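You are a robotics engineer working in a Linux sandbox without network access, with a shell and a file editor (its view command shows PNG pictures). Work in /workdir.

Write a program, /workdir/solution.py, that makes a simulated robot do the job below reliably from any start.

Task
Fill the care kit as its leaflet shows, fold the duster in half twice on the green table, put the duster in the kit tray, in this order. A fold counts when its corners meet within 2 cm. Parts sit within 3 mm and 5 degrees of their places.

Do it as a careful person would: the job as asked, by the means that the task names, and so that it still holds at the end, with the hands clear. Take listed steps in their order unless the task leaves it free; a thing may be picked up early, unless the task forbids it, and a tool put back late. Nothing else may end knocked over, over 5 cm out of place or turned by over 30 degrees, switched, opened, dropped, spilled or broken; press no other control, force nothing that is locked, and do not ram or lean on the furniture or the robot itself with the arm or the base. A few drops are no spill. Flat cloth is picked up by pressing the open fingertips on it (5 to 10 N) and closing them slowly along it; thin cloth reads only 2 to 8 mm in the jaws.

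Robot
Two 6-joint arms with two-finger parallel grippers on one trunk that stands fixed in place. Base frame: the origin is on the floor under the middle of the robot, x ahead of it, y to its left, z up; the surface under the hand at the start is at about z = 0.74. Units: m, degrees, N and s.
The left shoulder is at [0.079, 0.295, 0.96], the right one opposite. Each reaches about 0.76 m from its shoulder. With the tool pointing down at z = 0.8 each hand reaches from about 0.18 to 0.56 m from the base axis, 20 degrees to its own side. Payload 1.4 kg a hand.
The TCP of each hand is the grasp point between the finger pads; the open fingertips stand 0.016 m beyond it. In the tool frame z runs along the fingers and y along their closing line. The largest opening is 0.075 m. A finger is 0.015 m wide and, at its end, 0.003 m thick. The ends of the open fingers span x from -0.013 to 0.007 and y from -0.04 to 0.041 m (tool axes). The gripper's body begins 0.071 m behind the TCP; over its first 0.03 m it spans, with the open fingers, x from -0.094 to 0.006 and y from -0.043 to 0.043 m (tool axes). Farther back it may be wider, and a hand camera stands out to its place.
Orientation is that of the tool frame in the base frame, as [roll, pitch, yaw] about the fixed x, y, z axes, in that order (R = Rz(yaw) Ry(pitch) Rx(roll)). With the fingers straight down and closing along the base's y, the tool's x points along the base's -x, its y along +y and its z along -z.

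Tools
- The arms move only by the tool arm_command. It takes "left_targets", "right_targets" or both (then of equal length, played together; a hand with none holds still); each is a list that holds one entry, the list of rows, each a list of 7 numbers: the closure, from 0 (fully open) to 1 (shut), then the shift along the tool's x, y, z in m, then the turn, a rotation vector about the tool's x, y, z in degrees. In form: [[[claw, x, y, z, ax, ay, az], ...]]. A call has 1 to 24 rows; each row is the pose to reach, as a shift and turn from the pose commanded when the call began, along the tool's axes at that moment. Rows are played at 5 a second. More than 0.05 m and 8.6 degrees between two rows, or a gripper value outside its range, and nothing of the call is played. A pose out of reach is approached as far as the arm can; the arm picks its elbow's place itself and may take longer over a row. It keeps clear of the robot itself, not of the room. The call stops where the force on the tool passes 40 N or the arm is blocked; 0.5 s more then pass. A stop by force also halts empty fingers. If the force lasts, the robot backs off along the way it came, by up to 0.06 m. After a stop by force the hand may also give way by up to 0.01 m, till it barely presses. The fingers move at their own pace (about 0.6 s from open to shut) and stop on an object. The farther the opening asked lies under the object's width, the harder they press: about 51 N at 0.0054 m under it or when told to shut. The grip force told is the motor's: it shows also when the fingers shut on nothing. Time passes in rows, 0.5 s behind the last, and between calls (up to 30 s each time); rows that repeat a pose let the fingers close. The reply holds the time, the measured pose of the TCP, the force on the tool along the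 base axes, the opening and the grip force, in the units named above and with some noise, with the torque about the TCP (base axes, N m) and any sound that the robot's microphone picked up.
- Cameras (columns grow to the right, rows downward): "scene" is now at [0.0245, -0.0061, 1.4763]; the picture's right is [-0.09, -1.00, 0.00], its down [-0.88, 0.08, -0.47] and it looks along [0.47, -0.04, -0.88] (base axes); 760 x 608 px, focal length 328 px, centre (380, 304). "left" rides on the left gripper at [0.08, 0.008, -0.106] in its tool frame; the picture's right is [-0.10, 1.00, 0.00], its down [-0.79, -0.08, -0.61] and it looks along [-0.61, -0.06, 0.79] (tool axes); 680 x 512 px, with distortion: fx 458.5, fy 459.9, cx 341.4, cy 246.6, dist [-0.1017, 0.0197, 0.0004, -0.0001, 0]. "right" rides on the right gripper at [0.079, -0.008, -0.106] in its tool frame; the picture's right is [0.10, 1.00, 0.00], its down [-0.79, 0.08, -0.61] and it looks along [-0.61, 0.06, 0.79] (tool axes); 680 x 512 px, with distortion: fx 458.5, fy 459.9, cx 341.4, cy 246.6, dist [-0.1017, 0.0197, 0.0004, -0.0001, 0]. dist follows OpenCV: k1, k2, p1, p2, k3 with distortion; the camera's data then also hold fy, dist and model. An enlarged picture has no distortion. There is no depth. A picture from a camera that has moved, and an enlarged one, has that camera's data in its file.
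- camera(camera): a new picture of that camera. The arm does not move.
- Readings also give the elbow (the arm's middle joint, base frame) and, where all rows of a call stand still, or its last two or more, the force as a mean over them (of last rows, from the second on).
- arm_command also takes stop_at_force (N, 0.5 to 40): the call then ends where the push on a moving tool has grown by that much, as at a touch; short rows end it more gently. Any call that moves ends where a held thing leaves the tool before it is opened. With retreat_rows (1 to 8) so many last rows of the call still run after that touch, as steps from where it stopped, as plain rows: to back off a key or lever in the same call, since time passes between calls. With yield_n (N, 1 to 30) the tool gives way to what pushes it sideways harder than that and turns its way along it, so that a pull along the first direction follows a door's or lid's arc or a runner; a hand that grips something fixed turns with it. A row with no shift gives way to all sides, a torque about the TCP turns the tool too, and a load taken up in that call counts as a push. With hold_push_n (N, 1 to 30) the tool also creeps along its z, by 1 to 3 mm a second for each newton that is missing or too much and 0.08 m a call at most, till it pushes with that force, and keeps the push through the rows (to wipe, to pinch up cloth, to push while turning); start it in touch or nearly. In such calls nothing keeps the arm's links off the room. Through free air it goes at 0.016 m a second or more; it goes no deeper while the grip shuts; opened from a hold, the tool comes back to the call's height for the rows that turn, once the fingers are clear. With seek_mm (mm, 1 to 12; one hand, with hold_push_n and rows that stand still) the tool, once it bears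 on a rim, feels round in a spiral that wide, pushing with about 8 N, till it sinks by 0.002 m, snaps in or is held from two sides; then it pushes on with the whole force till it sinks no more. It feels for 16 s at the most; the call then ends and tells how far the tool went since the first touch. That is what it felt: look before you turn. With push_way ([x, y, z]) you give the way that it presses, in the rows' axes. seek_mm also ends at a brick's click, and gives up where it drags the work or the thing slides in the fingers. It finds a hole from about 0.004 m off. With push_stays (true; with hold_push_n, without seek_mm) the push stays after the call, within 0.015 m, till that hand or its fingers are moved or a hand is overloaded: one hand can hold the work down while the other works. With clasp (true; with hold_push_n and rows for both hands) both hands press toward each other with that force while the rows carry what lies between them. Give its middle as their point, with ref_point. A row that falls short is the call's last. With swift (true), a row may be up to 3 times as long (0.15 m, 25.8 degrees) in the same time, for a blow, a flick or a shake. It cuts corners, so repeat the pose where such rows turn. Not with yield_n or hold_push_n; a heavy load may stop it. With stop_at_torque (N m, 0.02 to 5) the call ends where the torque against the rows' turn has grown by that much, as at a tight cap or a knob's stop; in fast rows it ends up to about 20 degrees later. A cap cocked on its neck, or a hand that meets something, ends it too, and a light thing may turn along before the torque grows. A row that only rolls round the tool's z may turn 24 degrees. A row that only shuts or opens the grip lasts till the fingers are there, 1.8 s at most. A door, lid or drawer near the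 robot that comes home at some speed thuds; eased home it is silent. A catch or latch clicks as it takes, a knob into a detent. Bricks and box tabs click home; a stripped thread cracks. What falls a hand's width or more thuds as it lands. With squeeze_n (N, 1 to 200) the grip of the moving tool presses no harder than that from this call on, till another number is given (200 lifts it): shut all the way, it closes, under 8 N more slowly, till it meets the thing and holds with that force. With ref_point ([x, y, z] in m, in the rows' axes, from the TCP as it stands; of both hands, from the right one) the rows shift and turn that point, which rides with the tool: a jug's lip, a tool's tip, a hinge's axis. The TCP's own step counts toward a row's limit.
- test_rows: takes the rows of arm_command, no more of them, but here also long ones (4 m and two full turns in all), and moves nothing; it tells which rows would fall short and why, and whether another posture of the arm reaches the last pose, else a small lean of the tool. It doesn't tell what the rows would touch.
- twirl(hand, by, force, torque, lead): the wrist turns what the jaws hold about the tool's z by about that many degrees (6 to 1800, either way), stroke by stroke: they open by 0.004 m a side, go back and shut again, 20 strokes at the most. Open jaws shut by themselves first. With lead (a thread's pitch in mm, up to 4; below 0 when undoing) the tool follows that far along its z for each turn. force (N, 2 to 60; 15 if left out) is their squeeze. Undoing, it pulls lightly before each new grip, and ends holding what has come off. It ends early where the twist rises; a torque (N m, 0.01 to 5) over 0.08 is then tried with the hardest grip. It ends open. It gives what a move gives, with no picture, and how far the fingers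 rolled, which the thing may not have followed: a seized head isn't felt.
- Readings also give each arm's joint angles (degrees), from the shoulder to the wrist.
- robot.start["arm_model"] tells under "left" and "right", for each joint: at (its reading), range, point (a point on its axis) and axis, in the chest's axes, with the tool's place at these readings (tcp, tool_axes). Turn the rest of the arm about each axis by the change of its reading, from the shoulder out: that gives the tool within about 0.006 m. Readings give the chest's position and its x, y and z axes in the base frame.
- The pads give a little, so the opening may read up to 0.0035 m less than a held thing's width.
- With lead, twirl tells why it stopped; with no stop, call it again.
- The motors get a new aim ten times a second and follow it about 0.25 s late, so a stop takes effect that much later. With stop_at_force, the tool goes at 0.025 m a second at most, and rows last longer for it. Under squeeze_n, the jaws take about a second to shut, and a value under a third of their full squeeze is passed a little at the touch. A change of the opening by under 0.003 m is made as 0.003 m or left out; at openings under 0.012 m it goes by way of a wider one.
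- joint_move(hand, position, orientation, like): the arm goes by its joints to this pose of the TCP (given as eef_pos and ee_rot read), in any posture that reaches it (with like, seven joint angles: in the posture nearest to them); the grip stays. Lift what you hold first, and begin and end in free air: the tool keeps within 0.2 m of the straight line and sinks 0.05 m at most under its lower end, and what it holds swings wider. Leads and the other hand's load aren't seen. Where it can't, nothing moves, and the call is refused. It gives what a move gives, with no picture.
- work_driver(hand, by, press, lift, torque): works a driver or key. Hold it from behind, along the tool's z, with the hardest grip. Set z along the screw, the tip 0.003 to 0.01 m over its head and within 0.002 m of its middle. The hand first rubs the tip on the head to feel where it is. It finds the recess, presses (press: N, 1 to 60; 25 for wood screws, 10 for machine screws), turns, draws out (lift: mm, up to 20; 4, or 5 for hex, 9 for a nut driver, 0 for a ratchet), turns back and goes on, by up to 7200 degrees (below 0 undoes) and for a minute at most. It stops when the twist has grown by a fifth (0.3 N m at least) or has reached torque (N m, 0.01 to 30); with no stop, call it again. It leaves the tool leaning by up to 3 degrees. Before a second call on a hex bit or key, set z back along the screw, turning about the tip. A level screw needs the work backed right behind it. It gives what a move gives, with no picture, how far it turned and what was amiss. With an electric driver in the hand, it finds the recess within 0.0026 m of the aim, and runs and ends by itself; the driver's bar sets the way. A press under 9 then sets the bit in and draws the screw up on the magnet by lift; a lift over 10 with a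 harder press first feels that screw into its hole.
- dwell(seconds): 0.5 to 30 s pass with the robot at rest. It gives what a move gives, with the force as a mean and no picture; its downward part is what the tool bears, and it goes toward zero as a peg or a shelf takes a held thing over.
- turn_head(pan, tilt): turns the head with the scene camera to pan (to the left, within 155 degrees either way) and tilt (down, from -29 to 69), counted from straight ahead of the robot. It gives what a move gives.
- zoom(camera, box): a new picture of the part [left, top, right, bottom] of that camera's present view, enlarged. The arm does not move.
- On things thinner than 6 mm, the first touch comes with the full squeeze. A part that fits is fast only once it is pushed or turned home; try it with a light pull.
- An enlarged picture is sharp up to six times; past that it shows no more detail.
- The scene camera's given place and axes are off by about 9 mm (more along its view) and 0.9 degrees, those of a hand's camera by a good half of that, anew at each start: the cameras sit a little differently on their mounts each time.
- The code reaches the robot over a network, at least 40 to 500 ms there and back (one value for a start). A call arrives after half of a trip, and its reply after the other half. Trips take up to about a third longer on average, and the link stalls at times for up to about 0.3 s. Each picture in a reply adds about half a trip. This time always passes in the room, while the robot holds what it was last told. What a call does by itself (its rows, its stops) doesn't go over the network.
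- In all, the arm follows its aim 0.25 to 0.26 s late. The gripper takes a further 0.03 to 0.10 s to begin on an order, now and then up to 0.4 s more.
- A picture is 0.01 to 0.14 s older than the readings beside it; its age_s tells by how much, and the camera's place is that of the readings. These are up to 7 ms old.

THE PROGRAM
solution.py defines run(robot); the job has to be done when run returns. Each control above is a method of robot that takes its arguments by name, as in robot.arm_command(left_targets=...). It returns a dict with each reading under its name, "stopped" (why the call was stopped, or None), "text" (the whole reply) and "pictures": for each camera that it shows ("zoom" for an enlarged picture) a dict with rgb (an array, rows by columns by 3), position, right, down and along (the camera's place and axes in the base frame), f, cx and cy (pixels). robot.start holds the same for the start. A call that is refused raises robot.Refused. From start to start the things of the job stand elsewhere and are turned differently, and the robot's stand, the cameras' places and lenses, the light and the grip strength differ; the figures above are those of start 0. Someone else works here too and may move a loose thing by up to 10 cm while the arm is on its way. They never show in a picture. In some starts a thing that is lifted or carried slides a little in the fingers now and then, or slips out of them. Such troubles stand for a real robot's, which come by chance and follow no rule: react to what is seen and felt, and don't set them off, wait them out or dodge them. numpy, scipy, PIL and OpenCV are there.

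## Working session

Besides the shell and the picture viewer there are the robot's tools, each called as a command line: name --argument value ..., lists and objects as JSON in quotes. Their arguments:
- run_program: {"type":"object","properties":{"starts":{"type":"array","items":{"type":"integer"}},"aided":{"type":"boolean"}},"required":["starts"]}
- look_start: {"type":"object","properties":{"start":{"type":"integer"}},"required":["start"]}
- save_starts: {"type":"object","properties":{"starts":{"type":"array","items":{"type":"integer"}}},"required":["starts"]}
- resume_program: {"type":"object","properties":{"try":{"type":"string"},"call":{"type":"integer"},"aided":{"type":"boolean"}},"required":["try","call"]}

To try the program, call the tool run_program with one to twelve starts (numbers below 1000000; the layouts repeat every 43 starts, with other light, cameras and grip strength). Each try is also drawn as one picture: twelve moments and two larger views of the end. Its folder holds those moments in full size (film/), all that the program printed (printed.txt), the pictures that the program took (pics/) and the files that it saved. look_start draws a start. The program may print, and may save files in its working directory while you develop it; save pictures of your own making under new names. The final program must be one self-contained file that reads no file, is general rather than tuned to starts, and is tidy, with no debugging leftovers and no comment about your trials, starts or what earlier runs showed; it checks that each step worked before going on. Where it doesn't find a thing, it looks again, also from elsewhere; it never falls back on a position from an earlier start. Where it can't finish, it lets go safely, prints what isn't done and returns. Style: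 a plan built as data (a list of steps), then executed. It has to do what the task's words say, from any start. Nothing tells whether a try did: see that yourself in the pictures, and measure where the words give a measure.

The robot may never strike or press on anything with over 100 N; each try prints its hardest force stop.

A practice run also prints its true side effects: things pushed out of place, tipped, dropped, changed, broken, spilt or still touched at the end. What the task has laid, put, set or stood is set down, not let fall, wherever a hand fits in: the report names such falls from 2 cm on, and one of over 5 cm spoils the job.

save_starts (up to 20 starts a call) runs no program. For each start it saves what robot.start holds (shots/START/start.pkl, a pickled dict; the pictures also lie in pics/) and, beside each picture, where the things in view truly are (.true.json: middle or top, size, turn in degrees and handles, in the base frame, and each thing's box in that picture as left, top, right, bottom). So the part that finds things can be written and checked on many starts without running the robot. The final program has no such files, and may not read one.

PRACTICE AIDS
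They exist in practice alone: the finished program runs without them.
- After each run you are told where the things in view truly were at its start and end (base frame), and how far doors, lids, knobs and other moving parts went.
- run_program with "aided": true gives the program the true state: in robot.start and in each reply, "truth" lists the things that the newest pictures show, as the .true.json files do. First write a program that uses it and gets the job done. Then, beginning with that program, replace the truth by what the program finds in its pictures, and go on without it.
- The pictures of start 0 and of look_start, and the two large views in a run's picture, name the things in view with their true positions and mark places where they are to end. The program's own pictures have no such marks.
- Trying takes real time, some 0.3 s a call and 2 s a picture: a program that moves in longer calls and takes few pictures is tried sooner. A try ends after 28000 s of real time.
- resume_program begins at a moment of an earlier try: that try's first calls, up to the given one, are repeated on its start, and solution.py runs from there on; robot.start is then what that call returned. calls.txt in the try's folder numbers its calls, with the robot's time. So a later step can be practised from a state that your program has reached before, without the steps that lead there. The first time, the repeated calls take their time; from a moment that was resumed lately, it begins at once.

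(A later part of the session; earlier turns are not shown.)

run_program --starts '[0,9,10,14,22,28]' --aided true

```text
start 0: the program ran to its end; ended at 238 s after 181 calls; force stops 0; side effects: none; picture: runs/136_start0/film.png
truly, at the start (base frame, m): polish tin middle [0.356, 0.335, 0.755], turned 120.0 degrees; oil bottle middle [0.445, 0.283, 0.779], turned 68.0 degrees; buffing brush middle [0.637, 0.288, 0.759], turned 42.0 degrees; filler stick middle [0.701, 0.227, 0.765], turned -64.0 degrees; filler stick middle [0.264, 0.264, 0.765], turned -78.0 degrees; duster middle [0.423, 0.032, 0.74], its own corners [[0.253, 0.196, 0.741], [0.262, -0.128, 0.741], [0.585, -0.125, 0.741], [0.576, 0.198, 0.741]], 100% lying open; green table top [0.535, -0.02, 0.74], turned -90.0 degrees; kit tray top [0.389, -0.286, 0.745], turned -90.0 degrees; kit tray middle [0.43, -0.286, 0.753], turned -90.0 degrees
truly, at the end (base frame, m): polish tin middle [0.356, 0.335, 0.755], turned 120.0 degrees; oil bottle middle [0.445, 0.283, 0.779], turned 68.0 degrees; buffing brush middle [0.637, 0.288, 0.759], turned 42.0 degrees; filler stick middle [0.701, 0.227, 0.765], turned -64.0 degrees; filler stick middle [0.264, 0.264, 0.765], turned -78.0 degrees; duster middle [0.383, -0.265, 0.749], its own corners [[0.459, -0.194, 0.751], [0.457, -0.183, 0.746], [0.461, -0.187, 0.746], [0.458, -0.192, 0.75]], 26% lying open; green table top [0.535, -0.02, 0.74], turned -90.0 degrees; kit tray top [0.389, -0.286, 0.745], turned -90.0 degrees

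start 9: the program ran to its end; ended at 292 s after 201 calls; force stops 0; side effects: none; picture: runs/136_start9/film.png
truly, at the start (base frame, m): polish tin middle [0.685, 0.394, 0.755], turned -11.0 degrees; oil bottle middle [0.376, 0.381, 0.779], turned -39.0 degrees; buffing brush middle [0.436, 0.351, 0.759], turned -90.0 degrees; filler stick middle [0.611, 0.43, 0.765], turned 170.0 degrees; filler stick middle [0.433, 0.45, 0.765], turned 130.0 degrees; duster middle [0.51, 0.149, 0.74], its own corners [[0.331, 0.304, 0.741], [0.356, -0.019, 0.741], [0.679, 0.001, 0.741], [0.653, 0.323, 0.741]], 100% lying open; green table top [0.585, 0.08, 0.74], turned -90.0 degrees; kit tray top [0.439, -0.186, 0.745], turned -90.0 degrees; kit tray middle [0.48, -0.186, 0.753], turned -90.0 degrees
truly, at the end (base frame, m): polish tin middle [0.685, 0.394, 0.755], turned -11.0 degrees; oil bottle middle [0.376, 0.381, 0.779], turned -39.0 degrees; buffing brush middle [0.436, 0.351, 0.759], turned -90.0 degrees; filler stick middle [0.611, 0.43, 0.765], turned 170.0 degrees; filler stick middle [0.433, 0.45, 0.765], turned 130.0 degrees; duster middle [0.438, -0.162, 0.749], its own corners [[0.51, -0.091, 0.753], [0.516, -0.082, 0.746], [0.518, -0.082, 0.747], [0.511, -0.091, 0.748]], 26% lying open; green table top [0.585, 0.08, 0.74], turned -90.0 degrees; kit tray top [0.439, -0.186, 0.745], turned -90.0 degrees

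start 10: the program ran to its end; ended at 325 s after 258 calls; force stops 0; side effects: none; picture: runs/136_start10/film.png
truly, at the start (base frame, m): polish tin middle [0.428, 0.342, 0.755], turned -80.0 degrees; oil bottle middle [0.648, 0.422, 0.779], turned -50.0 degrees; buffing brush middle [0.514, 0.308, 0.759], turned -131.0 degrees; filler stick middle [0.561, 0.388, 0.765], turned 73.0 degrees; filler stick middle [0.338, 0.396, 0.765], turned 82.0 degrees; duster middle [0.489, 0.084, 0.74], its own corners [[0.312, 0.242, 0.741], [0.333, -0.081, 0.741], [0.655, -0.067, 0.741], [0.635, 0.256, 0.741]], 100% lying open; green table top [0.585, 0.03, 0.74], turned -90.0 degrees; kit tray top [0.439, -0.236, 0.745], turned -90.0 degrees; kit tray middle [0.48, -0.236, 0.753], turned -90.0 degrees
truly, at the end (base frame, m): polish tin middle [0.428, 0.342, 0.755], turned -80.0 degrees; oil bottle middle [0.648, 0.422, 0.779], turned -50.0 degrees; buffing brush middle [0.514, 0.308, 0.759], turned -131.0 degrees; filler stick middle [0.561, 0.388, 0.765], turned 73.0 degrees; filler stick middle [0.338, 0.396, 0.765], turned 82.0 degrees; duster middle [0.433, -0.232, 0.75], its own corners [[0.517, -0.172, 0.752], [0.499, -0.133, 0.746], [0.509, -0.157, 0.747], [0.513, -0.17, 0.748]], 28% lying open; green table top [0.585, 0.03, 0.74], turned -90.0 degrees; kit tray top [0.439, -0.236, 0.745], turned -90.0 degrees

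start 14: the program ran to its end; ended at 302 s after 255 calls; force stops 0; side effects: none; picture: runs/136_start14/film.png
truly, at the start (base frame, m): polish tin middle [0.423, 0.418, 0.755], turned 28.0 degrees; oil bottle middle [0.679, 0.383, 0.779], turned -144.0 degrees; buffing brush middle [0.544, 0.39, 0.759], turned 39.0 degrees; filler stick middle [0.738, 0.304, 0.765], turned 170.0 degrees; filler stick middle [0.523, 0.318, 0.765], turned 159.0 degrees; duster middle [0.537, 0.109, 0.74], its own corners [[0.358, 0.264, 0.741], [0.383, -0.058, 0.741], [0.705, -0.04, 0.741], [0.68, 0.282, 0.741]], 100% lying open; green table top [0.635, 0.03, 0.74], turned -90.0 degrees; kit tray top [0.489, -0.236, 0.745], turned -90.0 degrees; kit tray middle [0.53, -0.236, 0.753], turned -90.0 degrees
truly, at the end (base frame, m): polish tin middle [0.423, 0.418, 0.755], turned 28.0 degrees; oil bottle middle [0.679, 0.383, 0.779], turned -144.0 degrees; buffing brush middle [0.544, 0.39, 0.759], turned 39.0 degrees; filler stick middle [0.738, 0.304, 0.765], turned 170.0 degrees; filler stick middle [0.523, 0.318, 0.765], turned 159.0 degrees; duster middle [0.482, -0.226, 0.75], its own corners [[0.554, -0.151, 0.752], [0.552, -0.141, 0.746], [0.559, -0.15, 0.747], [0.555, -0.154, 0.75]], 26% lying open; green table top [0.635, 0.03, 0.74], turned -90.0 degrees; kit tray top [0.489, -0.236, 0.745], turned -90.0 degrees

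start 22: the program ran to its end; ended at 277 s after 216 calls; force stops 0; side effects: none; picture: runs/136_start22/film.png
truly, at the start (base frame, m): polish tin middle [0.339, 0.359, 0.755], turned -154.0 degrees; oil bottle middle [0.567, 0.349, 0.779], turned 108.0 degrees; buffing brush middle [0.57, 0.228, 0.759], turned -84.0 degrees; filler stick middle [0.458, 0.405, 0.765], turned 178.0 degrees; filler stick middle [0.417, 0.304, 0.765], turned 162.0 degrees; duster middle [0.378, 0.077, 0.74], its own corners [[0.201, 0.235, 0.741], [0.221, -0.088, 0.741], [0.544, -0.074, 0.741], [0.524, 0.248, 0.741]], 100% lying open; green table top [0.485, 0.03, 0.74], turned -90.0 degrees; kit tray top [0.339, -0.236, 0.745], turned -90.0 degrees; kit tray middle [0.38, -0.236, 0.753], turned -90.0 degrees; care kit leaflet middle [0.682, -0.091, 0.873], turned -87.0 degrees
truly, at the end (base frame, m): polish tin middle [0.339, 0.359, 0.755], turned -154.0 degrees; oil bottle middle [0.567, 0.349, 0.779], turned 108.0 degrees; buffing brush middle [0.57, 0.228, 0.759], turned -84.0 degrees; filler stick middle [0.458, 0.405, 0.765], turned 178.0 degrees; filler stick middle [0.417, 0.304, 0.765], turned 162.0 degrees; duster middle [0.342, -0.219, 0.75], its own corners [[0.424, -0.152, 0.749], [0.422, -0.147, 0.746], [0.425, -0.15, 0.746], [0.427, -0.161, 0.748]], 25% lying open; green table top [0.485, 0.03, 0.74], turned -90.0 degrees; kit tray top [0.339, -0.236, 0.745], turned -90.0 degrees

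start 28: the program ran to its end; ended at 308 s after 252 calls; force stops 0; side effects: none; picture: runs/136_start28/film.png
truly, at the start (base frame, m): polish tin middle [0.632, 0.287, 0.755], turned 166.0 degrees; oil bottle middle [0.336, 0.251, 0.779], turned -75.0 degrees; buffing brush middle [0.282, 0.401, 0.759], turned -177.0 degrees; filler stick middle [0.551, 0.331, 0.765], turned 133.0 degrees; filler stick middle [0.334, 0.373, 0.765], turned -18.0 degrees; duster middle [0.435, 0.049, 0.74], its own corners [[0.238, 0.181, 0.741], [0.303, -0.136, 0.741], [0.621, -0.077, 0.741], [0.556, 0.239, 0.741]], 100% lying open; green table top [0.535, -0.02, 0.74], turned -90.0 degrees; kit tray top [0.389, -0.286, 0.745], turned -90.0 degrees; kit tray middle [0.43, -0.286, 0.753], turned -90.0 degrees
truly, at the end (base frame, m): polish tin middle [0.632, 0.287, 0.755], turned 166.0 degrees; oil bottle middle [0.336, 0.251, 0.779], turned -75.0 degrees; buffing brush middle [0.282, 0.401, 0.759], turned -177.0 degrees; filler stick middle [0.551, 0.331, 0.765], turned 133.0 degrees; filler stick middle [0.334, 0.373, 0.765], turned -18.0 degrees; duster middle [0.385, -0.27, 0.75], its own corners [[0.469, -0.2, 0.753], [0.459, -0.197, 0.746], [0.462, -0.198, 0.747], [0.466, -0.201, 0.748]], 26% lying open; green table top [0.535, -0.02, 0.74], turned -90.0 degrees; kit tray top [0.389, -0.286, 0.745], turned -90.0 degrees
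```

```bash
cd /workdir; cp dev/solution_134.py solution.py; for s in 0 9 10 14 22 28; do echo "== $s"; grep -E "FOLD2|TRAY|ATWALL|SLID|slid|room|END|fan|even[0-9]|Trouble|FAILED|corner \[|gap|bore|tip " runs/136_start$s/printed.txt | sed -n '/FOLD2/,$p' | cut -c1-140; done
```

```text
== 0
== 9
== 10
== 14
== 22
== 28
```

```bash
cd /workdir && ls runs/136_start0; cat dev/devx.py | head -60
```

```text
calls.txt
film
film.png
log.txt
pics
printed.txt
replies.txt
solution.py
tags.txt

import pickle, time
np.set_printoptions(precision=3,suppress=True,linewidth=170)
LAY={0: [0.423, 0.032, 0.535, -0.02], 1: [0.499, -0.004, 0.585, -0.07], 2: [0.413, 0.119, 0.535, 0.08], 3: [0.499, 0.02, 0.585, -0.02], 4: [0.439, 0.134, 0.535, 0.08], 5: [0.474, 0.029, 0.585, -0.02], 6: [0.479, 0.073, 0.585, 0.03], 7: [0.445, -0.034, 0.535, -0.07], 8: [0.434, 0.024, 0.535, -0.02], 9: [0.51, 0.149, 0.585, 0.08], 10: [0.489, 0.084, 0.585, 0.03], 11: [0.488, -0.079, 0.585, -0.12], 12: [0.475, -0.006, 0.585, -0.07], 13: [0.467, 0.133, 0.585, 0.08], 14: [0.537, 0.109, 0.635, 0.03], 15: [0.488, 0.064, 0.585, 0.03], 16: [0.4, 0.08, 0.485, 0.03], 17: [0.524, 0.063, 0.635, 0.03], 18: [0.504, 0.03, 0.585, -0.02], 19: [0.426, -0.011, 0.535, -0.07], 20: [0.42, 0.011, 0.535, -0.02], 21: [0.408, 0.133, 0.535, 0.08], 22: [0.378, 0.077, 0.485, 0.03], 23: [0.506, -0.032, 0.585, -0.07], 24: [0.457, 0.019, 0.585, -0.02], 25: [0.465, 0.018, 0.585, -0.02], 26: [0.427, -0.013, 0.535, -0.07], 27: [0.459, -0.087, 0.585, -0.12], 28: [0.435, 0.049, 0.535, -0.02], 29: [0.549, 0.019, 0.635, -0.02], 30: [0.452, 0.068, 0.535, 0.03], 31: [0.47, -0.03, 0.585, -0.07], 32: [0.539, 0.084, 0.635, 0.03], 33: [0.536, -0.031, 0.635, -0.07], 34: [0.5, 0.069, 0.585, 0.03], 35: [0.533, 0.014, 0.635, -0.02], 36: [0.497, 0.062, 0.585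, 0.03], 37: [0.484, 0.116, 0.585, 0.03], 38: [0.487, 0.066, 0.585, 0.03], 39: [0.503, 0.123, 0.585, 0.08], 40: [0.422, -0.031, 0.535, -0.07], 41: [0.469, 0.074, 0.585, 0.03], 42: [0.528, 0.115, 0.635, 0.08]}
def layout(robot):
    T=robot.start['truth']; k=[t for t in T if t['name']=='duster'][0]['centre'][:2]+[t for t in T if t['name']=='green table'][0]['top'][:2]
    return min(LAY,key=lambda s:norm(np.subtract(LAY[s],k)))
def to_map(c,P):
    t=c.true_table; return (np.array(P,float)-[t[0],t[1],0])@about_z(np.degrees(c.table[2])).T+[c.table[0],c.table[1],0]
def setup(robot,arms=(0,1)):
    c=Cell(robot); c.true_table=[t for t in robot.start['truth'] if t['name']=='green table'][0]['top']
    c.survey_table(); c.survey_duster()
    for i in arms: c.calibrate(c.arms[i])
    return c
def shot(c,at,w=0.25):
    half=np.array([1,.8])*w*1000*c.head.pixels_per_mm(at); m=c.head.project(at)
    return c.robot.zoom(camera='scene',box=[int(v) for v in np.r_[m-half,m+half]])['truth']
def cloth(c,tag,at=None,w=.25):
    T=shot(c,c.rim[0].mean(0) if at is None else at,w); t=[t for t in T if t['name']=='duster'][0]; C=to_map(c,t['own_corners'])
    open('tags.txt','a').write(f"{tag.replace(' ','_')} {c.robot.pics}\n")
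    print(tag,(C*1e3-[0,0,740]).round().astype(int).tolist(),'top',t['top_z'],'open',t['lies_open']); return C
def mm(v): return (np.asarray(v)*1e3).round(1).tolist()
import builtins, traceback
_log=open('log.txt','w')
def print(*a): builtins.print(*a,file=_log,flush=True)
class Proxy:
    def __init__(s,r): s.r=r; s.start=r.start; s.Refused=r.Refused; s.f=open('replies.txt','w'); s.n=0; s.pics=0
    def __getattr__(s,name):
        def call(**k):
            r=getattr(s.r,name)(**k); s.n+=1; s.pics+=name in('camera','zoom')
            if name in('camera','zoom'): s.truth=r.get('truth',[])
            s.f.write(f"#{s.n} {name} { {a:(len(b[0]) if 'targets' in a else b) for a,b in k.items()} }\n")
            if name not in('camera','zoom'): s.f.write(r['text']+'\n')
            s.f.flush(); return r
        return call
def run(robot):
    t0=time.time()
    try: experiment(Proxy(robot))
    except Exception: print(traceback.format_exc()[-600:])
    print('real',round(time.time()-t0))
def dump(c,name):
    c.call('dwell',seconds=.5); print('DUMP',name,c.robot.n)
    slim=lambda v:{k:x for k,x in v.__dict__.items() if k not in('rgb','smooth','tones')}
    pickle.dump(dict(arms=[(a.bias,a.doubt,a.opening) for a in c.arms],head=slim(c.head),rest={k:v for k,v in c.__dict__.items() if k not in('robot','left','right','arms','head','parts','seated','loads','misses')},seated=[p.name for p in c.seated]),open(name+'.pkl','wb'))
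def restore(robot,path):
    S=pickle.load(open(path,'rb')); c=Cell(robot); c.__dict__.update(S['rest']); c.head=object.__new__(View); c.head.__dict__.update(S['head'])
    for a,(b,d,o) in zip(c.arms,S['arms']): a.bias,a.doubt,a.opening,a.calibrated=b,d,o,True
    c.seated={p for p in PARTS if p.name in S.get('seated',[])}; c.parts={p:standing(hole_floor(c.tray,p)) for p in c.seated}
    return c
def next_job():
    import json; Q=json.load(open('/workdir/dev/queue.json')); json.dump(Q[1:],open('/workdir/dev/queue.json','w')); print('JOB',Q[0]); return Q[0]
def cached(robot,s,run='033',name='fold2'):
    c=restore(robot,f'/workdir/runs/{run}_start{s}/{name}.pkl'); c.left.opening=c.right.opening=WIDEST
    c.park(c.left); c.park(c.right); c.call('turn_head',pan=0,tilt=HEAD_TILT); return c
```

```bash
cd /workdir && for s in 0 9 10 14 22 28; do echo "== $s"; sed -n '/FOLD2/,$p' runs/136_start$s/log.txt | grep -E "FOLD2|TRAY|ATWALL|SLID|slid|room|END|fan|even[0-9]|Trouble|FAILED|corner \[|gap|bore|tip |nip|lean" | grep -v "ATWALL" | cut -c1-140; done
```

```text
== 0
  FOLD2 top 21 S 14.5 [[7,-11,-4],[9,-11,-3],[4,-7,0]]
   lean -4 [-4,-84,-1] -1
   bore 10 [[-2.0, -2.0, 9.0]]
  nipped top 35 S 11.7 [[9,1,-4],[11,-1,-4],[6,1,0]]
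   nip 0.41 3.0 18
  TRAY top 39 S 12.2 [[-2,11,-5],[2,7,-5],[-1,2,-1]]
  corner [70,75,3]
   fan [3,10,4]
  gap 30.9
  slid [-1,28] [-2,21]
  SLID top 33 S 12.2 [[-2,11,-5],[2,7,-5],[-1,2,-1]]
  corner [68,102,1]
   fan [3,10,4]
  END top 33 S 12.2 [[-2,11,-5],[2,7,-5],[-1,2,-1]]
  corner [68,102,1]
== 9
  FOLD2 top 24 S 11.2 [[8,-1,-3],[11,-1,-2],[6,-8,-1]]
   slide [-6,-59,0]
  slid [-6,-59] [-7,-52]
  SLID top 23 S 11.4 [[8,0,-4],[11,0,-3],[5,-7,-2]]
   lean -4 [0,-81,-1] 2
   bore 13 [[-3.0, -2.0, 9.0]]
  nipped top 36 S 14.8 [[8,10,-4],[11,9,-4],[6,1,-2]]
   nip 0.55 3.2 18
  TRAY top 36 S 13.5 [[6,9,-7],[8,9,-6],[1,0,-5]]
  corner [76,73,3]
   fan [0,5,0]
  gap 33.6
  slid [0,31] [-1,25]
  SLID top 35 S 13.5 [[6,9,-7],[8,9,-6],[1,0,-5]]
  corner [77,103,1]
   fan [0,5,1]
  END top 35 S 13.5 [[6,9,-7],[8,9,-6],[1,0,-5]]
  corner [77,103,1]
== 10
  FOLD2 top 28 S 9.0 [[3,-2,-6],[5,-3,-6],[4,-7,-4]]
   lean -4 [-1,-82,-1] -1
   bore 8 [[1.0, 1.0, 9.0]]
  nipped top 32 S 15.8 [[4,15,-3],[6,10,-3],[6,2,-1]]
   nip 0.2 4.4 8
  slid [-3,-6] [0,0]
  SLID top 31 S 45.6 [[-19,41,-6],[-9,16,-5],[-5,4,-4]]
  slid [-3,-5] [-1,-1]
  SLID top 30 S 44.7 [[-19,40,-6],[-9,16,-5],[-5,3,-4]]
  slid [-2,-5] [0,1]
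  SLID top 30 S 45.6 [[-19,41,-6],[-9,16,-5],[-5,4,-4]]
  slid [-2,-5] [-1,0]
  SLID top 30 S 45.6 [[-19,41,-6],[-10,16,-5],[-5,3,-4]]
FAILED put the duster in the kit tray
  TRAY top 30 S 45.6 [[-19,41,-6],[-10,16,-5],[-5,3,-4]]
  corner [71,75,3]
   fan [7,34,0]
  gap 10.7
  slid [0,8] [0,0]
  SLID top 30 S 43.4 [[-18,39,-6],[-8,15,-5],[-4,2,-4]]
  corner [60,102,1]
== 14
  FOLD2 top 22 S 15.2 [[5,-7,-7],[10,-9,-7],[3,-6,-1]]
   slide [-6,-57,0]
  slid [-6,-57] [-4,-51]
  SLID top 23 S 14.6 [[5,-7,-7],[10,-8,-7],[3,-6,-1]]
   lean -4 [-3,-83,-1] -2
   bore 12 [[1.0, 1.0, 9.0]]
  nipped top 30 S 15.1 [[8,6,-7],[13,3,-7],[6,3,0]]
   nip 0.65 3.0 56
  TRAY top 36 S 20.3 [[-5,18,-8],[2,8,-7],[-2,3,-4]]
  corner [67,72,4]
   fan [7,16,10]
  gap 29.0
  slid [0,26] [-2,21]
  SLID top 35 S 19.4 [[-5,17,-8],[3,7,-7],[-2,2,-4]]
  corner [62,105,1]
   fan [6,14,10]
   fan [6,14,10]
   room -6.0
  slid [2,-18] [2,-9]
  SLID top 35 S 18.2 [[-5,16,-7],[2,7,-6],[-2,1,-2]]
   fan [6,14,10]
   fan [6,14,10]
   room 4.7
   bore 11 [[5.0, 2.0, 5.0]]
   tip [0,3,-3] 22.1 12.1 28 9.5 3
  even0 top 35 S 13.9 [[-2,10,-6],[5,1,-5],[1,-3,-2]]
   fan [5,10,10]
  END top 35 S 13.9 [[-2,10,-6],[5,1,-5],[1,-3,-2]]
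  corner [63,94,1]
== 22
  FOLD2 top 25 S 10.2 [[3,1,-4],[6,-1,-4],[6,-8,-2]]
   lean -4 [-11,-81,-1] -7
   bore 8 [[-1.0, -2.0, 9.0]]
  nipped top 32 S 13.4 [[1,13,-3],[3,11,-3],[3,3,-1]]
   nip 0.45 3.3 56
  TRAY top 36 S 16.8 [[-6,14,-7],[-2,11,-7],[-1,0,-5]]
  corner [90,56,3]
   fan [9,15,15]
  gap 47.8
  slid [1,45] [-1,34]
  SLID top 36 S 14.1 [[-5,11,-6],[-1,9,-6],[0,-2,-4]]
  corner [84,99,1]
   fan [8,12,12]
   fan [8,12,12]
   room -4.4
  slid [-1,-16] [0,-11]
  SLID top 34 S 15.4 [[-5,11,-6],[-1,9,-6],[1,-3,-4]]
   fan [8,11,11]
   fan [8,11,11]
   room 6.7
   bore 6 [[-2.0, -1.0, 5.0]]
   tip [-1,2,-1] 19.9 9.9 31 8.6 4
  even0 top 35 S 15.0 [[-2,5,-3],[1,2,-3],[3,-9,-1]]
   fan [4,7,3]
  END top 35 S 15.0 [[-2,5,-3],[1,2,-3],[3,-9,-1]]
  corner [84,88,1]
== 28
  FOLD2 top 33 S 8.4 [[0,0,-3],[3,-1,-2],[5,-6,0]]
   lean -4 [-5,-82,-1] -5
   bore 10 [[-2.0, -2.0, 9.0]]
  nipped top 34 S 9.7 [[-2,9,-3],[1,7,-3],[3,1,-1]]
   nip 0.28 3.5 60
  TRAY top 44 S 12.0 [[-6,10,-3],[-4,9,-3],[-2,2,-1]]
  corner [73,60,2]
   fan [6,10,9]
  gap 46.7
  slid [0,44] [-2,33]
  SLID top 41 S 11.2 [[-6,9,-3],[-4,8,-3],[-2,1,-1]]
  corner [69,102,1]
   fan [7,11,10]
   fan [7,11,10]
   room -7.7
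  slid [-1,-20] [-2,-15]
  SLID top 41 S 12.0 [[-6,10,-3],[-3,9,-3],[-1,2,-1]]
   fan [7,11,10]
   fan [7,11,10]
   room 6.9
   bore 11 [[3.0, 1.0, 4.0]]
   tip [1,2,-2] 19.5 9.5 33 8.6 6
  even0 top 34 S 18.1 [[-11,8,-12],[-9,6,-10],[-4,1,-6]]
   fan [17,10,9]
   fan [17,10,9]
   room 5.1
   bore 10 [[-3.0, -1.0, 5.0]]
   tip [-1,2,-2] 20.1 9.0 38 10.8 6
  even1 top 33 S 12.6 [[-10,3,-7],[-7,2,-6],[-3,-1,-5]]
   fan [0,3,0]
  END top 33 S 12.6 [[-10,3,-7],[-7,2,-6],[-3,-1,-5]]
  corner [70,88,1]
```

```bash
cd /workdir && sed -n '/FOLD2/,$p' runs/136_start10/log.txt | grep -E "shape|in tray|pinch|across|STEP" | cut -c1-150 | head -20; for s in 10 0 14; do n=$(grep "STEP fold the duster in half again" runs/136_start$s/log.txt | awk '{print $NF}'); echo "== $s $n"; awk '/^#/{h=$1} $1=="right_gripper_width:"{w=$2} $1=="right_eef_pos:"{p=$2 $3 $4} $1=="right_grasp_force:"{print h,p,w,$2}' runs/136_start$s/replies.txt | awk -v n=$n '{k=substr($1,2)+0} k>n && k<n+55 && $3<0.02 && $3>0.001' | head -8; done; cat runs/136_start10/tags.txt | tail -14; cat dev/mg2.py
```

```text
   shape 0.5 0.5 [6,2] 0.91
   in tray [-91,203] [69,378]
   shape 0.5 0.5 [6,2] 0.91
   pinch [('[0,-2,-3]', 4.4, 9, 7)]
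  across top 88 S 37.9 [[-17,32,11],[-8,16,-5],[-5,4,-4]]
   shape 0.5 0.5 [31,4] 0.84
   in tray [-77,-91] [91,101]
   shape 0.5 0.5 [31,4] 0.83
   in tray [-77,-91] [90,101]
   shape 0.5 0.5 [32,4] 0.83
   in tray [-77,-92] [90,101]
   shape 0.5 0.5 [31,4] 0.84
   in tray [-78,-93] [90,100]
   shape 0.5 0.5 [31,5] 0.83
   in tray [-78,-93] [90,100]
STEP put the duster in the kit tray 237
== 10 128
#148 [0.4314,-0.0044,0.7582] 0.0044 8.9
#151 [0.4321,-0.0039,0.7806] 0.0044 8.3
#152 [0.4322,-0.0038,0.7807] 0.0044 8.5
#154 [0.4383,-0.1674,0.8194] 0.0044 8.2
#155 [0.4443,-0.2388,0.8189] 0.0044 8.6
#157 [0.4438,-0.2864,0.7728] 0.0044 9.0
== 0 117
#141 [0.3907,-0.0453,0.7592] 0.003 19.3
#144 [0.3925,-0.0438,0.7829] 0.003 18.3
#145 [0.3929,-0.0437,0.7833] 0.003 18.4
#147 [0.3921,-0.2079,0.8216] 0.003 18.3
#148 [0.3933,-0.2893,0.8205] 0.003 17.9
#150 [0.3908,-0.3387,0.771] 0.003 18.5
== 14 123
#167 [0.4719,-0.0467,0.7608] 0.005 34.7
#170 [0.4724,-0.0459,0.7824] 0.003 56.4
#171 [0.4725,-0.0459,0.7825] 0.003 56.0
#173 [0.4917,-0.2026,0.8251] 0.003 55.2
#174 [0.4961,-0.2363,0.8219] 0.003 56.1
#176 [0.4959,-0.2821,0.7748] 0.003 55.7
step 37
FOLD2 38
nipped 44
side 45
nip 46
across 47
SLID 55
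SLID 63
SLID 71
SLID 79
step 83
TRAY 84
SLID 91
ATWALL 92
import cv2,numpy as np,sys
def crop(f):
    im=cv2.imread(f); h,w=im.shape[:2]; c=im[h//2-90:h//2+90,w//2-100:w//2+100]
    c=cv2.resize(c,None,fx=2,fy=2,interpolation=cv2.INTER_CUBIC); cv2.putText(c,f.split('start')[1].replace('/pics/',' ')[:-9],(3,14),0,.5,(0,0,255)); return c
ims=[crop(f) for f in sys.argv[1:]]
while len(ims)%4: ims.append(ims[0]*0)
cv2.imwrite('/workdir/pics/m.png',np.vstack([np.hstack(ims[i:i+4]) for i in range(0,len(ims),4)]))
```

```bash
cd /workdir && sed -n '/^#148 /,/^#150 /p' runs/136_start10/replies.txt | grep -v "^left\|chest\|head" | cut -c1-260; sed -n '/^#141 /,/^#142 /p' runs/136_start0/replies.txt | grep -v "^left\|chest\|head" | cut -c1-260; sed -n '/class Body/,$p' src/e_arm.py; for r in 136 133 127 126 ; do for d in runs/${r}_*; do echo -n "$d "; grep -hE "^   nip|  TRAY" $d/log.txt | cut -c1-60 | tr '\n' ' '; echo; done; done
```

```text
#148 arm_command {'right_targets': 18}
t: 205.6
right_eef_pos: [0.4314, -0.0044, 0.7582]
right_ee_rot: [173.1, 4.1, 180.0]
right_ft_force: [2.7, 0.2, 6.6]
right_mean force: [1.27, -0.69, 6.7]
right_moment: [0.0, 0.05, 0.03]
right_gripper_width: 0.0044
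right_grasp_force: 8.9
right_joint angles: [34.3, 59.0, 0.0, 67.2, 46.5, 86.6, 34.3]
right_elbow: [0.263, -0.1611, 1.096]
right joints allow a turn about the tool's z of: [80.0, -160.0]
#149 zoom {'camera': 'scene', 'box': [303, 313, 419, 405]}
#150 zoom {'camera': 'right', 'box': [150, 100, 530, 386]}
#141 arm_command {'right_targets': 18}
t: 191.4
right_eef_pos: [0.3907, -0.0453, 0.7592]
right_ee_rot: [171.3, 5.8, 175.6]
right_ft_force: [1.8, 0.0, 9.8]
right_mean force: [1.38, -0.71, 9.27]
right_moment: [-0.02, 0.12, -0.01]
right_gripper_width: 0.003
right_grasp_force: 19.3
right_joint angles: [32.6, 44.6, 0.0, 95.1, 30.4, 86.5, 36.9]
right_elbow: [0.233, -0.189, 1.148]
right joints allow a turn about the tool's z of: [80.0, -160.0]
#142 zoom {'camera': 'scene', 'box': [322, 316, 428, 401]}
class Body:
    """The robot's controls, in true poses."""

    def __init__(self, robot):
        self.robot = robot
        self.left, self.right = self.arms = Arm("left", robot.start), Arm("right", robot.start)
        self.stopped = None

    def call(self, control, **arguments):
        try:
            reply = getattr(self.robot, control)(**arguments)
        except self.robot.Refused as refusal:
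            raise Trouble(f"the robot refused a call: {refusal}") from None
        for arm in self.arms:
            arm.update(reply)
        self.stopped = reply["stopped"]
        return reply["text"]

    def picture(self, camera, box=None):
        if box is None:
            return self.robot.camera(camera=camera)["pictures"][camera]
        return self.robot.zoom(camera=camera, box=[int(v) for v in box])["pictures"]["zoom"]

    def play(self, rows, limp=False, **options):
        """Plays, for each arm, rows of (reading, opening). Returns whether they ran to their end.

        A limp load may seem to leave the jaws while it shifts in them; then the rows go on.
        """
        while any(rows.values()):
            limits = (0.1, 18) if options.get("swift") else (0.045, 8)
            lead_in = max(row_count(arm.reading, steps[0][0], *limits) for arm, steps in rows.items())
            targets = {}
            for arm, steps in rows.items():
                steps[:1] = [(arm.reading.toward(steps[0][0], (i + 1) / lead_in), steps[0][1]) for i in range(lead_in)]
                gaps = [(arm.reading.gap(reading), opening) for reading, opening in steps[:ROWS_A_CALL]]
                targets[arm.name + "_targets"] = [[[float(1 - opening / WIDEST), *gap[:3].tolist(), *np.degrees(gap[3:]).tolist()]
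                                                   for gap, opening in gaps]]
            last = re.search(r"stopped in row (\d+)", self.call("arm_command", **targets, **options))
            played = max(int(last[1]), 1) if last else ROWS_A_CALL
            for arm, steps in rows.items():
                arm.opening = steps[:played][-1][1]
                del steps[:played]
            if self.stopped and not (limp and "left the tool" in self.stopped):
                return False
        return True

    def rows_through(self, paths, step, degrees=6.5, before=None):
        """Rows that take each arm through its poses in straight lines, the arms in step with each other."""
        rows = before or {arm: [] for arm in paths}
        for poses in zip(*paths.values()):
            legs = {arm: (rows[arm][-1][0] if rows[arm] else arm.reading, arm.aim(pose)) for arm, pose in zip(paths, poses)}
            count = max(row_count(a, b, step, degrees) for a, b in legs.values())
            for arm, (a, b) in legs.items():
                rows[arm] += [(a.toward(b, (i + 1) / count), arm.opening) for i in range(count)]
        return rows

    def move(self, paths, step=0.03, **options):
        return self.play(self.rows_through(paths, step), **options)

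    def settle(self, poses, within=0.001, tries=3):
        """Corrects what the soft joints have left of a move. Small turns are let be, as they would unsettle the place."""
        for _ in range(tries):
            off = {}
            for arm, pose in poses.items():
                gap = arm.pose.gap(pose)
                if norm(gap[3:]) > 0.02:
                    off[arm] = [pose]
                elif norm(gap[:3]) > within:
                    off[arm] = [arm.pose._replace(at=pose.at)]
            if not off or not self.move(off, step=0.01):
                return

    def grip(self, arms, opening, rows=1, **options):
        steps = {arm: [(arm.reading, w) for w in np.linspace(arm.opening, opening, rows + 1)[1:]] for arm in arms}
        return self.play(steps, **options)

    def travel(self, arm, pose, height=TRAVEL_Z):
        """Goes up, over everything on the table, and down to a pose. The wrist never rolls round by its back."""
        start, end = arm.pose.raised_to(height), pose.raised_to(height)
        ring = min(0.25, *(norm(flat(p.at - arm.base)) for p in (start, end)))
        swings = [arm.heading_to(p.at) for p in (start, end)]
        rolls = [(bearing(np.cross(p.axes[:, 1], UP)) - swing + 180) % 360 - 180 for p, swing in zip((start, end), swings)]
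        upright = [Pose(p.at, about_z(-swing - roll) @ p.axes) for p, swing, roll in zip((start, end), swings, rolls)]
        path = []
        for share in np.linspace(0, 1, 5):
            at, axes = upright[0].toward(upright[1], share)
            at = at + unit(flat(at - arm.base)) * max(0.0, ring - norm(flat(at - arm.base)))
            path.append(arm.drawn_in(Pose(at, about_z(arm.heading_to(at) + np.interp(share, (0, 1), rolls)) @ axes)))
        rows = self.rows_through({arm: path[:1] * 2}, 0.04)
        rows = self.rows_through({arm: path[1:] + path[-1:]}, 0.08, 15, rows)
        if not self.play(self.rows_through({arm: [pose]}, 0.03, before=rows), swift=True):
            raise Trouble(f"the {arm.name} arm was stopped on its way: {self.stopped}")

    def park(self, arm):
        """Takes an arm aside, out of the head's view of the table."""
        pose = Pose(arm.base + (0.07, 0.26 * arm.side, 0.02), attitude(75 * arm.side, 0))
        if norm(arm.pose.at - pose.at) > 0.05:
            self.travel(arm, pose)

    def park_both(self):
        for arm in sorted(self.arms, key=lambda arm: arm.pose.at[0]):
            self.park(arm)


def leaning(arm, tool_point, at, turn=0.0, least=0, most=56):
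    """The least leaning pose within reach that brings a point of the tool to a place, or None."""
    for lean in range(least, most + 1, 2):
        pose = placing(tool_point, at, attitude(arm.heading_to(at) + turn, lean))
        if arm.reaches(pose):
            return pose
    return None

runs/136_start0    nip 0.41 3.0 18   TRAY top 39 S 12.2 [[-2,11,-5],[2,7,-5],[-1,2,-1]] 
runs/136_start10    nip 0.2 4.4 8   TRAY top 30 S 45.6 [[-19,41,-6],[-10,16,-5],[-5,3,-4]] 
runs/136_start14    nip 0.65 3.0 56   TRAY top 36 S 20.3 [[-5,18,-8],[2,8,-7],[-2,3,-4]] 
runs/136_start22    nip 0.45 3.3 56   TRAY top 36 S 16.8 [[-6,14,-7],[-2,11,-7],[-1,0,-5]] 
runs/136_start28    nip 0.28 3.5 60   TRAY top 44 S 12.0 [[-6,10,-3],[-4,9,-3],[-2,2,-1]] 
runs/136_start9    nip 0.55 3.2 18   TRAY top 36 S 13.5 [[6,9,-7],[8,9,-6],[1,0,-5]] 
runs/133_start0    nip 0.2 5.5 5   TRAY top 30 S 17.3 [[-8,15,-3],[-4,7,-3],[-2,2,0]] 
runs/133_start10    nip 0.11 2.6 58   TRAY top 43 S 18.5 [[-1,18,-4],[4,11,-4],[-2,3,-2]] 
runs/133_start14    nip 0.0 3.0 56   TRAY top 41 S 15.0 [[8,6,-3],[14,5,-2],[1,-2,-1]] 
runs/133_start22    nip 0.54 3.0 13   TRAY top 35 S 21.3 [[-11,18,-3],[-7,13,-3],[-7,9,-1]] 
runs/133_start28    nip 0.11 6.8 21   TRAY top 41 S 15.3 [[1,15,-3],[4,11,-3],[2,5,0]] 
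runs/133_start9    nip 0.41 3.5 58   TRAY top 30 S 18.8 [[-7,17,-4],[-2,10,-4],[0,4,-2]] 
runs/127_start0    nip 0.25 2.7 52   TRAY top 38 S 22.0 [[-3,21,-6],[0,14,-6],[-1,6,-3]] 
runs/127_start10    nip 0.49 2.6 58   TRAY top 31 S 18.6 [[-7,17,-3],[-6,15,-3],[-12,3,1]] 
runs/127_start14    nip 0.45 1.9 56   TRAY top 50 S 249.6 [[-139,207,11],[-135,206,10],[-9,41,0] 
runs/127_start22    nip 0.22 2.6 25   TRAY top 51 S 41.0 [[-10,39,-7],[-7,40,-6],[-9,11,3]] 
runs/127_start28    nip 0.03 3.2 60   TRAY top 31 S 37.4 [[-10,36,-2],[-6,13,-2],[-5,5,0]] 
runs/127_start9    nip 0.84 1.9 58    nip 0.69 2.1 58   TRAY top 34 S 76.0 [[-45,61,0],[-42,61,0],[-32,33,2]] 
runs/126_start0    nip 0.15 3.0 32   TRAY top 35 S 18.4 [[-2,17,-3],[3,7,-3],[1,-1,-1]] 
runs/126_start10    nip 0.05 3.0 25   TRAY top 37 S 10.6 [[0,8,-7],[5,4,-7],[-1,3,-3]] 
runs/126_start14    nip 0.92 1.9 56    nip 0.89 3.4 56   TRAY top 37 S 39.1 [[-6,38,-7],[0,33,-7],[-7,6,-5]] 
runs/126_start22    nip 0.17 3.0 56   TRAY top 35 S 14.2 [[-7,12,-3],[-4,9,-3],[-5,5,-1]] 
runs/126_start28    nip 0.02 2.9 60   TRAY top 38 S 19.5 [[-9,17,-3],[-5,13,-3],[-4,6,-1]] 
runs/126_start9    nip 0.43 2.7 58   TRAY top 34 S 26.1 [[-7,25,-3],[-5,12,-2],[-4,2,-1]] 
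```

```bash
cd /workdir && for d in runs/136_* runs/133_*; do echo -n "$d "; grep -hE "^   pinch" $d/log.txt | sed -E "s/'\[[-0-9,]*\]', //g; s/   pinch//" | tr '\n' ' '; echo; done; for s in 10 0 9; do echo "== $s"; awk '/^#/{h=$0} $1=="left_gripper_width:"{lw=$2} $1=="left_grasp_force:"{lf=$2} $1=="right_gripper_width:"{w=$2} /stopped/{print "    " substr($0,1,150)} $1=="right_grasp_force:"{if((w<0.02&&w>0.001)||(lw<0.02&&lw>0.001))print h,lw,lf,w,$2}' runs/136_start$s/replies.txt | sed "s/_targets//g; s/arm_command //; s/'//g" | head -34 | cut -c1-120; done
```

```text
runs/136_start0  [(2.0, 51, 3), (1.8, 51, 1)]  [(3.0, 44, 5), (3.0, 43, 3)]  [(3.0, 19, 10)] 
runs/136_start10  [(1.9, 58, 1), (1.9, 58, 3)]  [(3.3, 45, 10), (3.0, 48, 3)]  [(4.4, 9, 7)] 
runs/136_start14  [(1.9, 56, 3), (1.6, 57, 3)]  [(5.0, 40, 7), (2.7, 56, 6)]  [(5.0, 35, 10)] 
runs/136_start22  [(2.0, 52, 2), (1.7, 37, 3)]  [(3.0, 46, 5), (4.6, 7, 3)]  [(5.0, 36, 10)] 
runs/136_start28  [(1.9, 60, 3), (1.7, 60, 2)]  [(3.4, 39, 8), (2.8, 61, 6)]  [(3.7, 60, 8)] 
runs/136_start9  [(1.9, 58, 5), (1.6, 58, 5)]  [(3.0, 48, 8), (3.0, 43, 6)]  [(3.3, 18, 10)] 
runs/133_start0  [(1.8, 51, 1), (1.8, 51, 3)]  [(5.3, 9, 7), (4.5, 7, 8)]  [(8.5, 20, 11)] 
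runs/133_start10  [(1.9, 59, 4), (1.9, 58, 4)]  [(3.3, 39, 6), (3.0, 41, 4)]  [(2.6, 58, 3)] 
runs/133_start14  [(1.9, 56, 2), (1.6, 56, 0)]  [(3.4, 37, 8), (4.8, 7, 5)]  [(3.0, 56, 4)] 
runs/133_start22  [(2.0, 46, 0), (1.7, 42, 2)]  [(4.3, 20, 8), (2.6, 56, 5)]  [(3.3, 15, 9)] 
runs/133_start28  [(1.9, 61, 2), (1.7, 60, 3)]  [(5.4, 44, 5), (2.6, 60, 6)]  [(7.2, 25, 9)] 
runs/133_start9  [(1.9, 58, 3), (1.6, 58, 2)]  [(2.7, 58, 8), (3.0, 42, 4)]  [(3.5, 59, 9)] 
== 10
#31 {left: 14, right: 14} 0.0019 57.8 0.0019 58.5
#32 {left: 14, right: 14} 0.0019 58.6 0.0019 58.5
#33 {left: 24, right: 24} 0.0019 58.1 0.0019 58.1
#92 {left: 14, right: 14} 0.0033 44.8 0.003 48.5
#94 {left: 4, right: 4} 0.0033 44.2 0.003 49.0
#95 dwell {seconds: 0.5} 0.0033 44.6 0.003 47.9
#97 dwell {seconds: 0.5} 0.0033 44.7 0.003 47.9
#100 {left: 12, right: 12} 0.0033 44.8 0.003 48.5
#101 {left: 21, right: 21} 0.0033 44.1 0.003 48.4
#106 {left: 8, right: 8} 0.0019 53.5 0.0019 58.2
#107 {left: 1, right: 1} 0.0019 54.0 0.0019 57.5
#108 dwell {seconds: 0.5} 0.0019 54.0 0.0019 57.9
#111 {left: 14, right: 14} 0.0019 54.0 0.0019 58.3
#112 {left: 7, right: 7} 0.0019 54.3 0.0019 57.9
#113 dwell {seconds: 0.5} 0.0019 54.0 0.0019 57.5
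#116 {left: 7, right: 7} 0.0019 54.1 0.0019 58.5
#117 {left: 1, right: 1} 0.0019 54.6 0.0019 58.0
#118 {left: 1, right: 1} 0.0019 54.4 0.0019 57.9
#120 dwell {seconds: 0.5} 0.0019 54.1 0.0019 57.9
#148 {right: 18} 0.0355 0.1 0.0044 8.9
#151 {right: 4} 0.0355 0.1 0.0044 8.3
#152 dwell {seconds: 0.5} 0.0355 0.0 0.0044 8.5
#154 {right: 24} 0.0355 0.0 0.0044 8.2
#155 {right: 9} 0.0355 0.1 0.0044 8.6
#157 {right: 11} 0.0355 0.0 0.0044 9.0
== 0
#28 {left: 14, right: 14} 0.002 50.8 0.0018 50.9
#29 {left: 16, right: 16} 0.002 51.1 0.0018 51.0
#30 {left: 24, right: 24} 0.002 51.1 0.0018 50.8
#31 {left: 1, right: 1} 0.002 51.1 0.0018 51.2
#81 {left: 14, right: 14} 0.003 43.5 0.003 43.0
#83 {left: 4, right: 4} 0.003 43.8 0.003 43.4
#84 dwell {seconds: 0.5} 0.003 43.9 0.003 42.5
#86 dwell {seconds: 0.5} 0.003 43.3 0.003 42.9
#89 {left: 11, right: 11} 0.003 43.7 0.003 43.3
#90 {left: 21, right: 21} 0.003 43.4 0.003 43.6
#95 {left: 8, right: 8} 0.002 51.2 0.0018 50.8
#96 {left: 1, right: 1} 0.002 50.5 0.0018 51.2
#97 dwell {seconds: 0.5} 0.002 50.3 0.0018 51.1
#100 {left: 14, right: 14} 0.002 50.3 0.0018 50.3
#101 {left: 7, right: 7} 0.002 50.8 0.0018 50.8
#102 dwell {seconds: 0.5} 0.002 51.1 0.0018 50.6
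#105 {left: 7, right: 7} 0.002 51.3 0.0018 50.9
#106 {left: 1, right: 1} 0.002 51.1 0.0018 51.2
#107 {right: 1} 0.002 50.5 0.0018 51.6
#109 dwell {seconds: 0.5} 0.002 50.7 0.0018 51.3
#141 {right: 18} 0.0355 0.1 0.003 19.3
#144 {right: 4} 0.0355 0.1 0.003 18.3
#145 dwell {seconds: 0.5} 0.0355 0.0 0.003 18.4
#147 {right: 24} 0.0355 0.0 0.003 18.3
#148 {right: 10} 0.0355 0.0 0.003 17.9
#150 {right: 11} 0.0355 0.0 0.003 18.5
== 9
#31 {left: 14, right: 14} 0.0019 58.2 0.0016 57.6
#32 {left: 13, right: 13} 0.0019 57.8 0.0016 57.8
#33 {left: 24, right: 24} 0.0018 57.9 0.0016 57.5
#86 {left: 14, right: 14} 0.003 47.6 0.003 43.4
#88 {left: 4, right: 4} 0.003 47.6 0.003 43.2
#89 dwell {seconds: 0.5} 0.003 47.6 0.003 42.9
#91 dwell {seconds: 0.5} 0.003 47.0 0.003 42.9
#94 {left: 12, right: 12} 0.003 46.9 0.003 43.3
#95 {left: 21, right: 21} 0.0029 46.7 0.003 43.1
#100 {left: 8, right: 8} 0.002 34.6 0.0019 57.5
#101 {left: 1, right: 1} 0.002 34.6 0.0019 58.1
#102 dwell {seconds: 0.5} 0.002 34.7 0.0019 58.4
#105 {left: 14, right: 14} 0.002 34.8 0.0018 57.2
#106 {left: 7, right: 7} 0.002 34.8 0.0019 57.6
#107 dwell {seconds: 0.5} 0.002 34.7 0.0019 58.3
#110 {left: 7, right: 7} 0.002 34.4 0.0019 58.3
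#112 dwell {seconds: 0.5} 0.002 34.6 0.0019 57.8
#161 {right: 18} 0.05 0.2 0.0033 18.4
#164 {right: 4} 0.05 0.0 0.0032 17.8
#165 dwell {seconds: 0.5} 0.05 0.0 0.0032 18.1
#167 {right: 24} 0.05 0.0 0.0032 17.7
#168 {right: 4} 0.05 0.1 0.0032 17.7
#170 {right: 11} 0.05 0.0 0.0032 17.7
```

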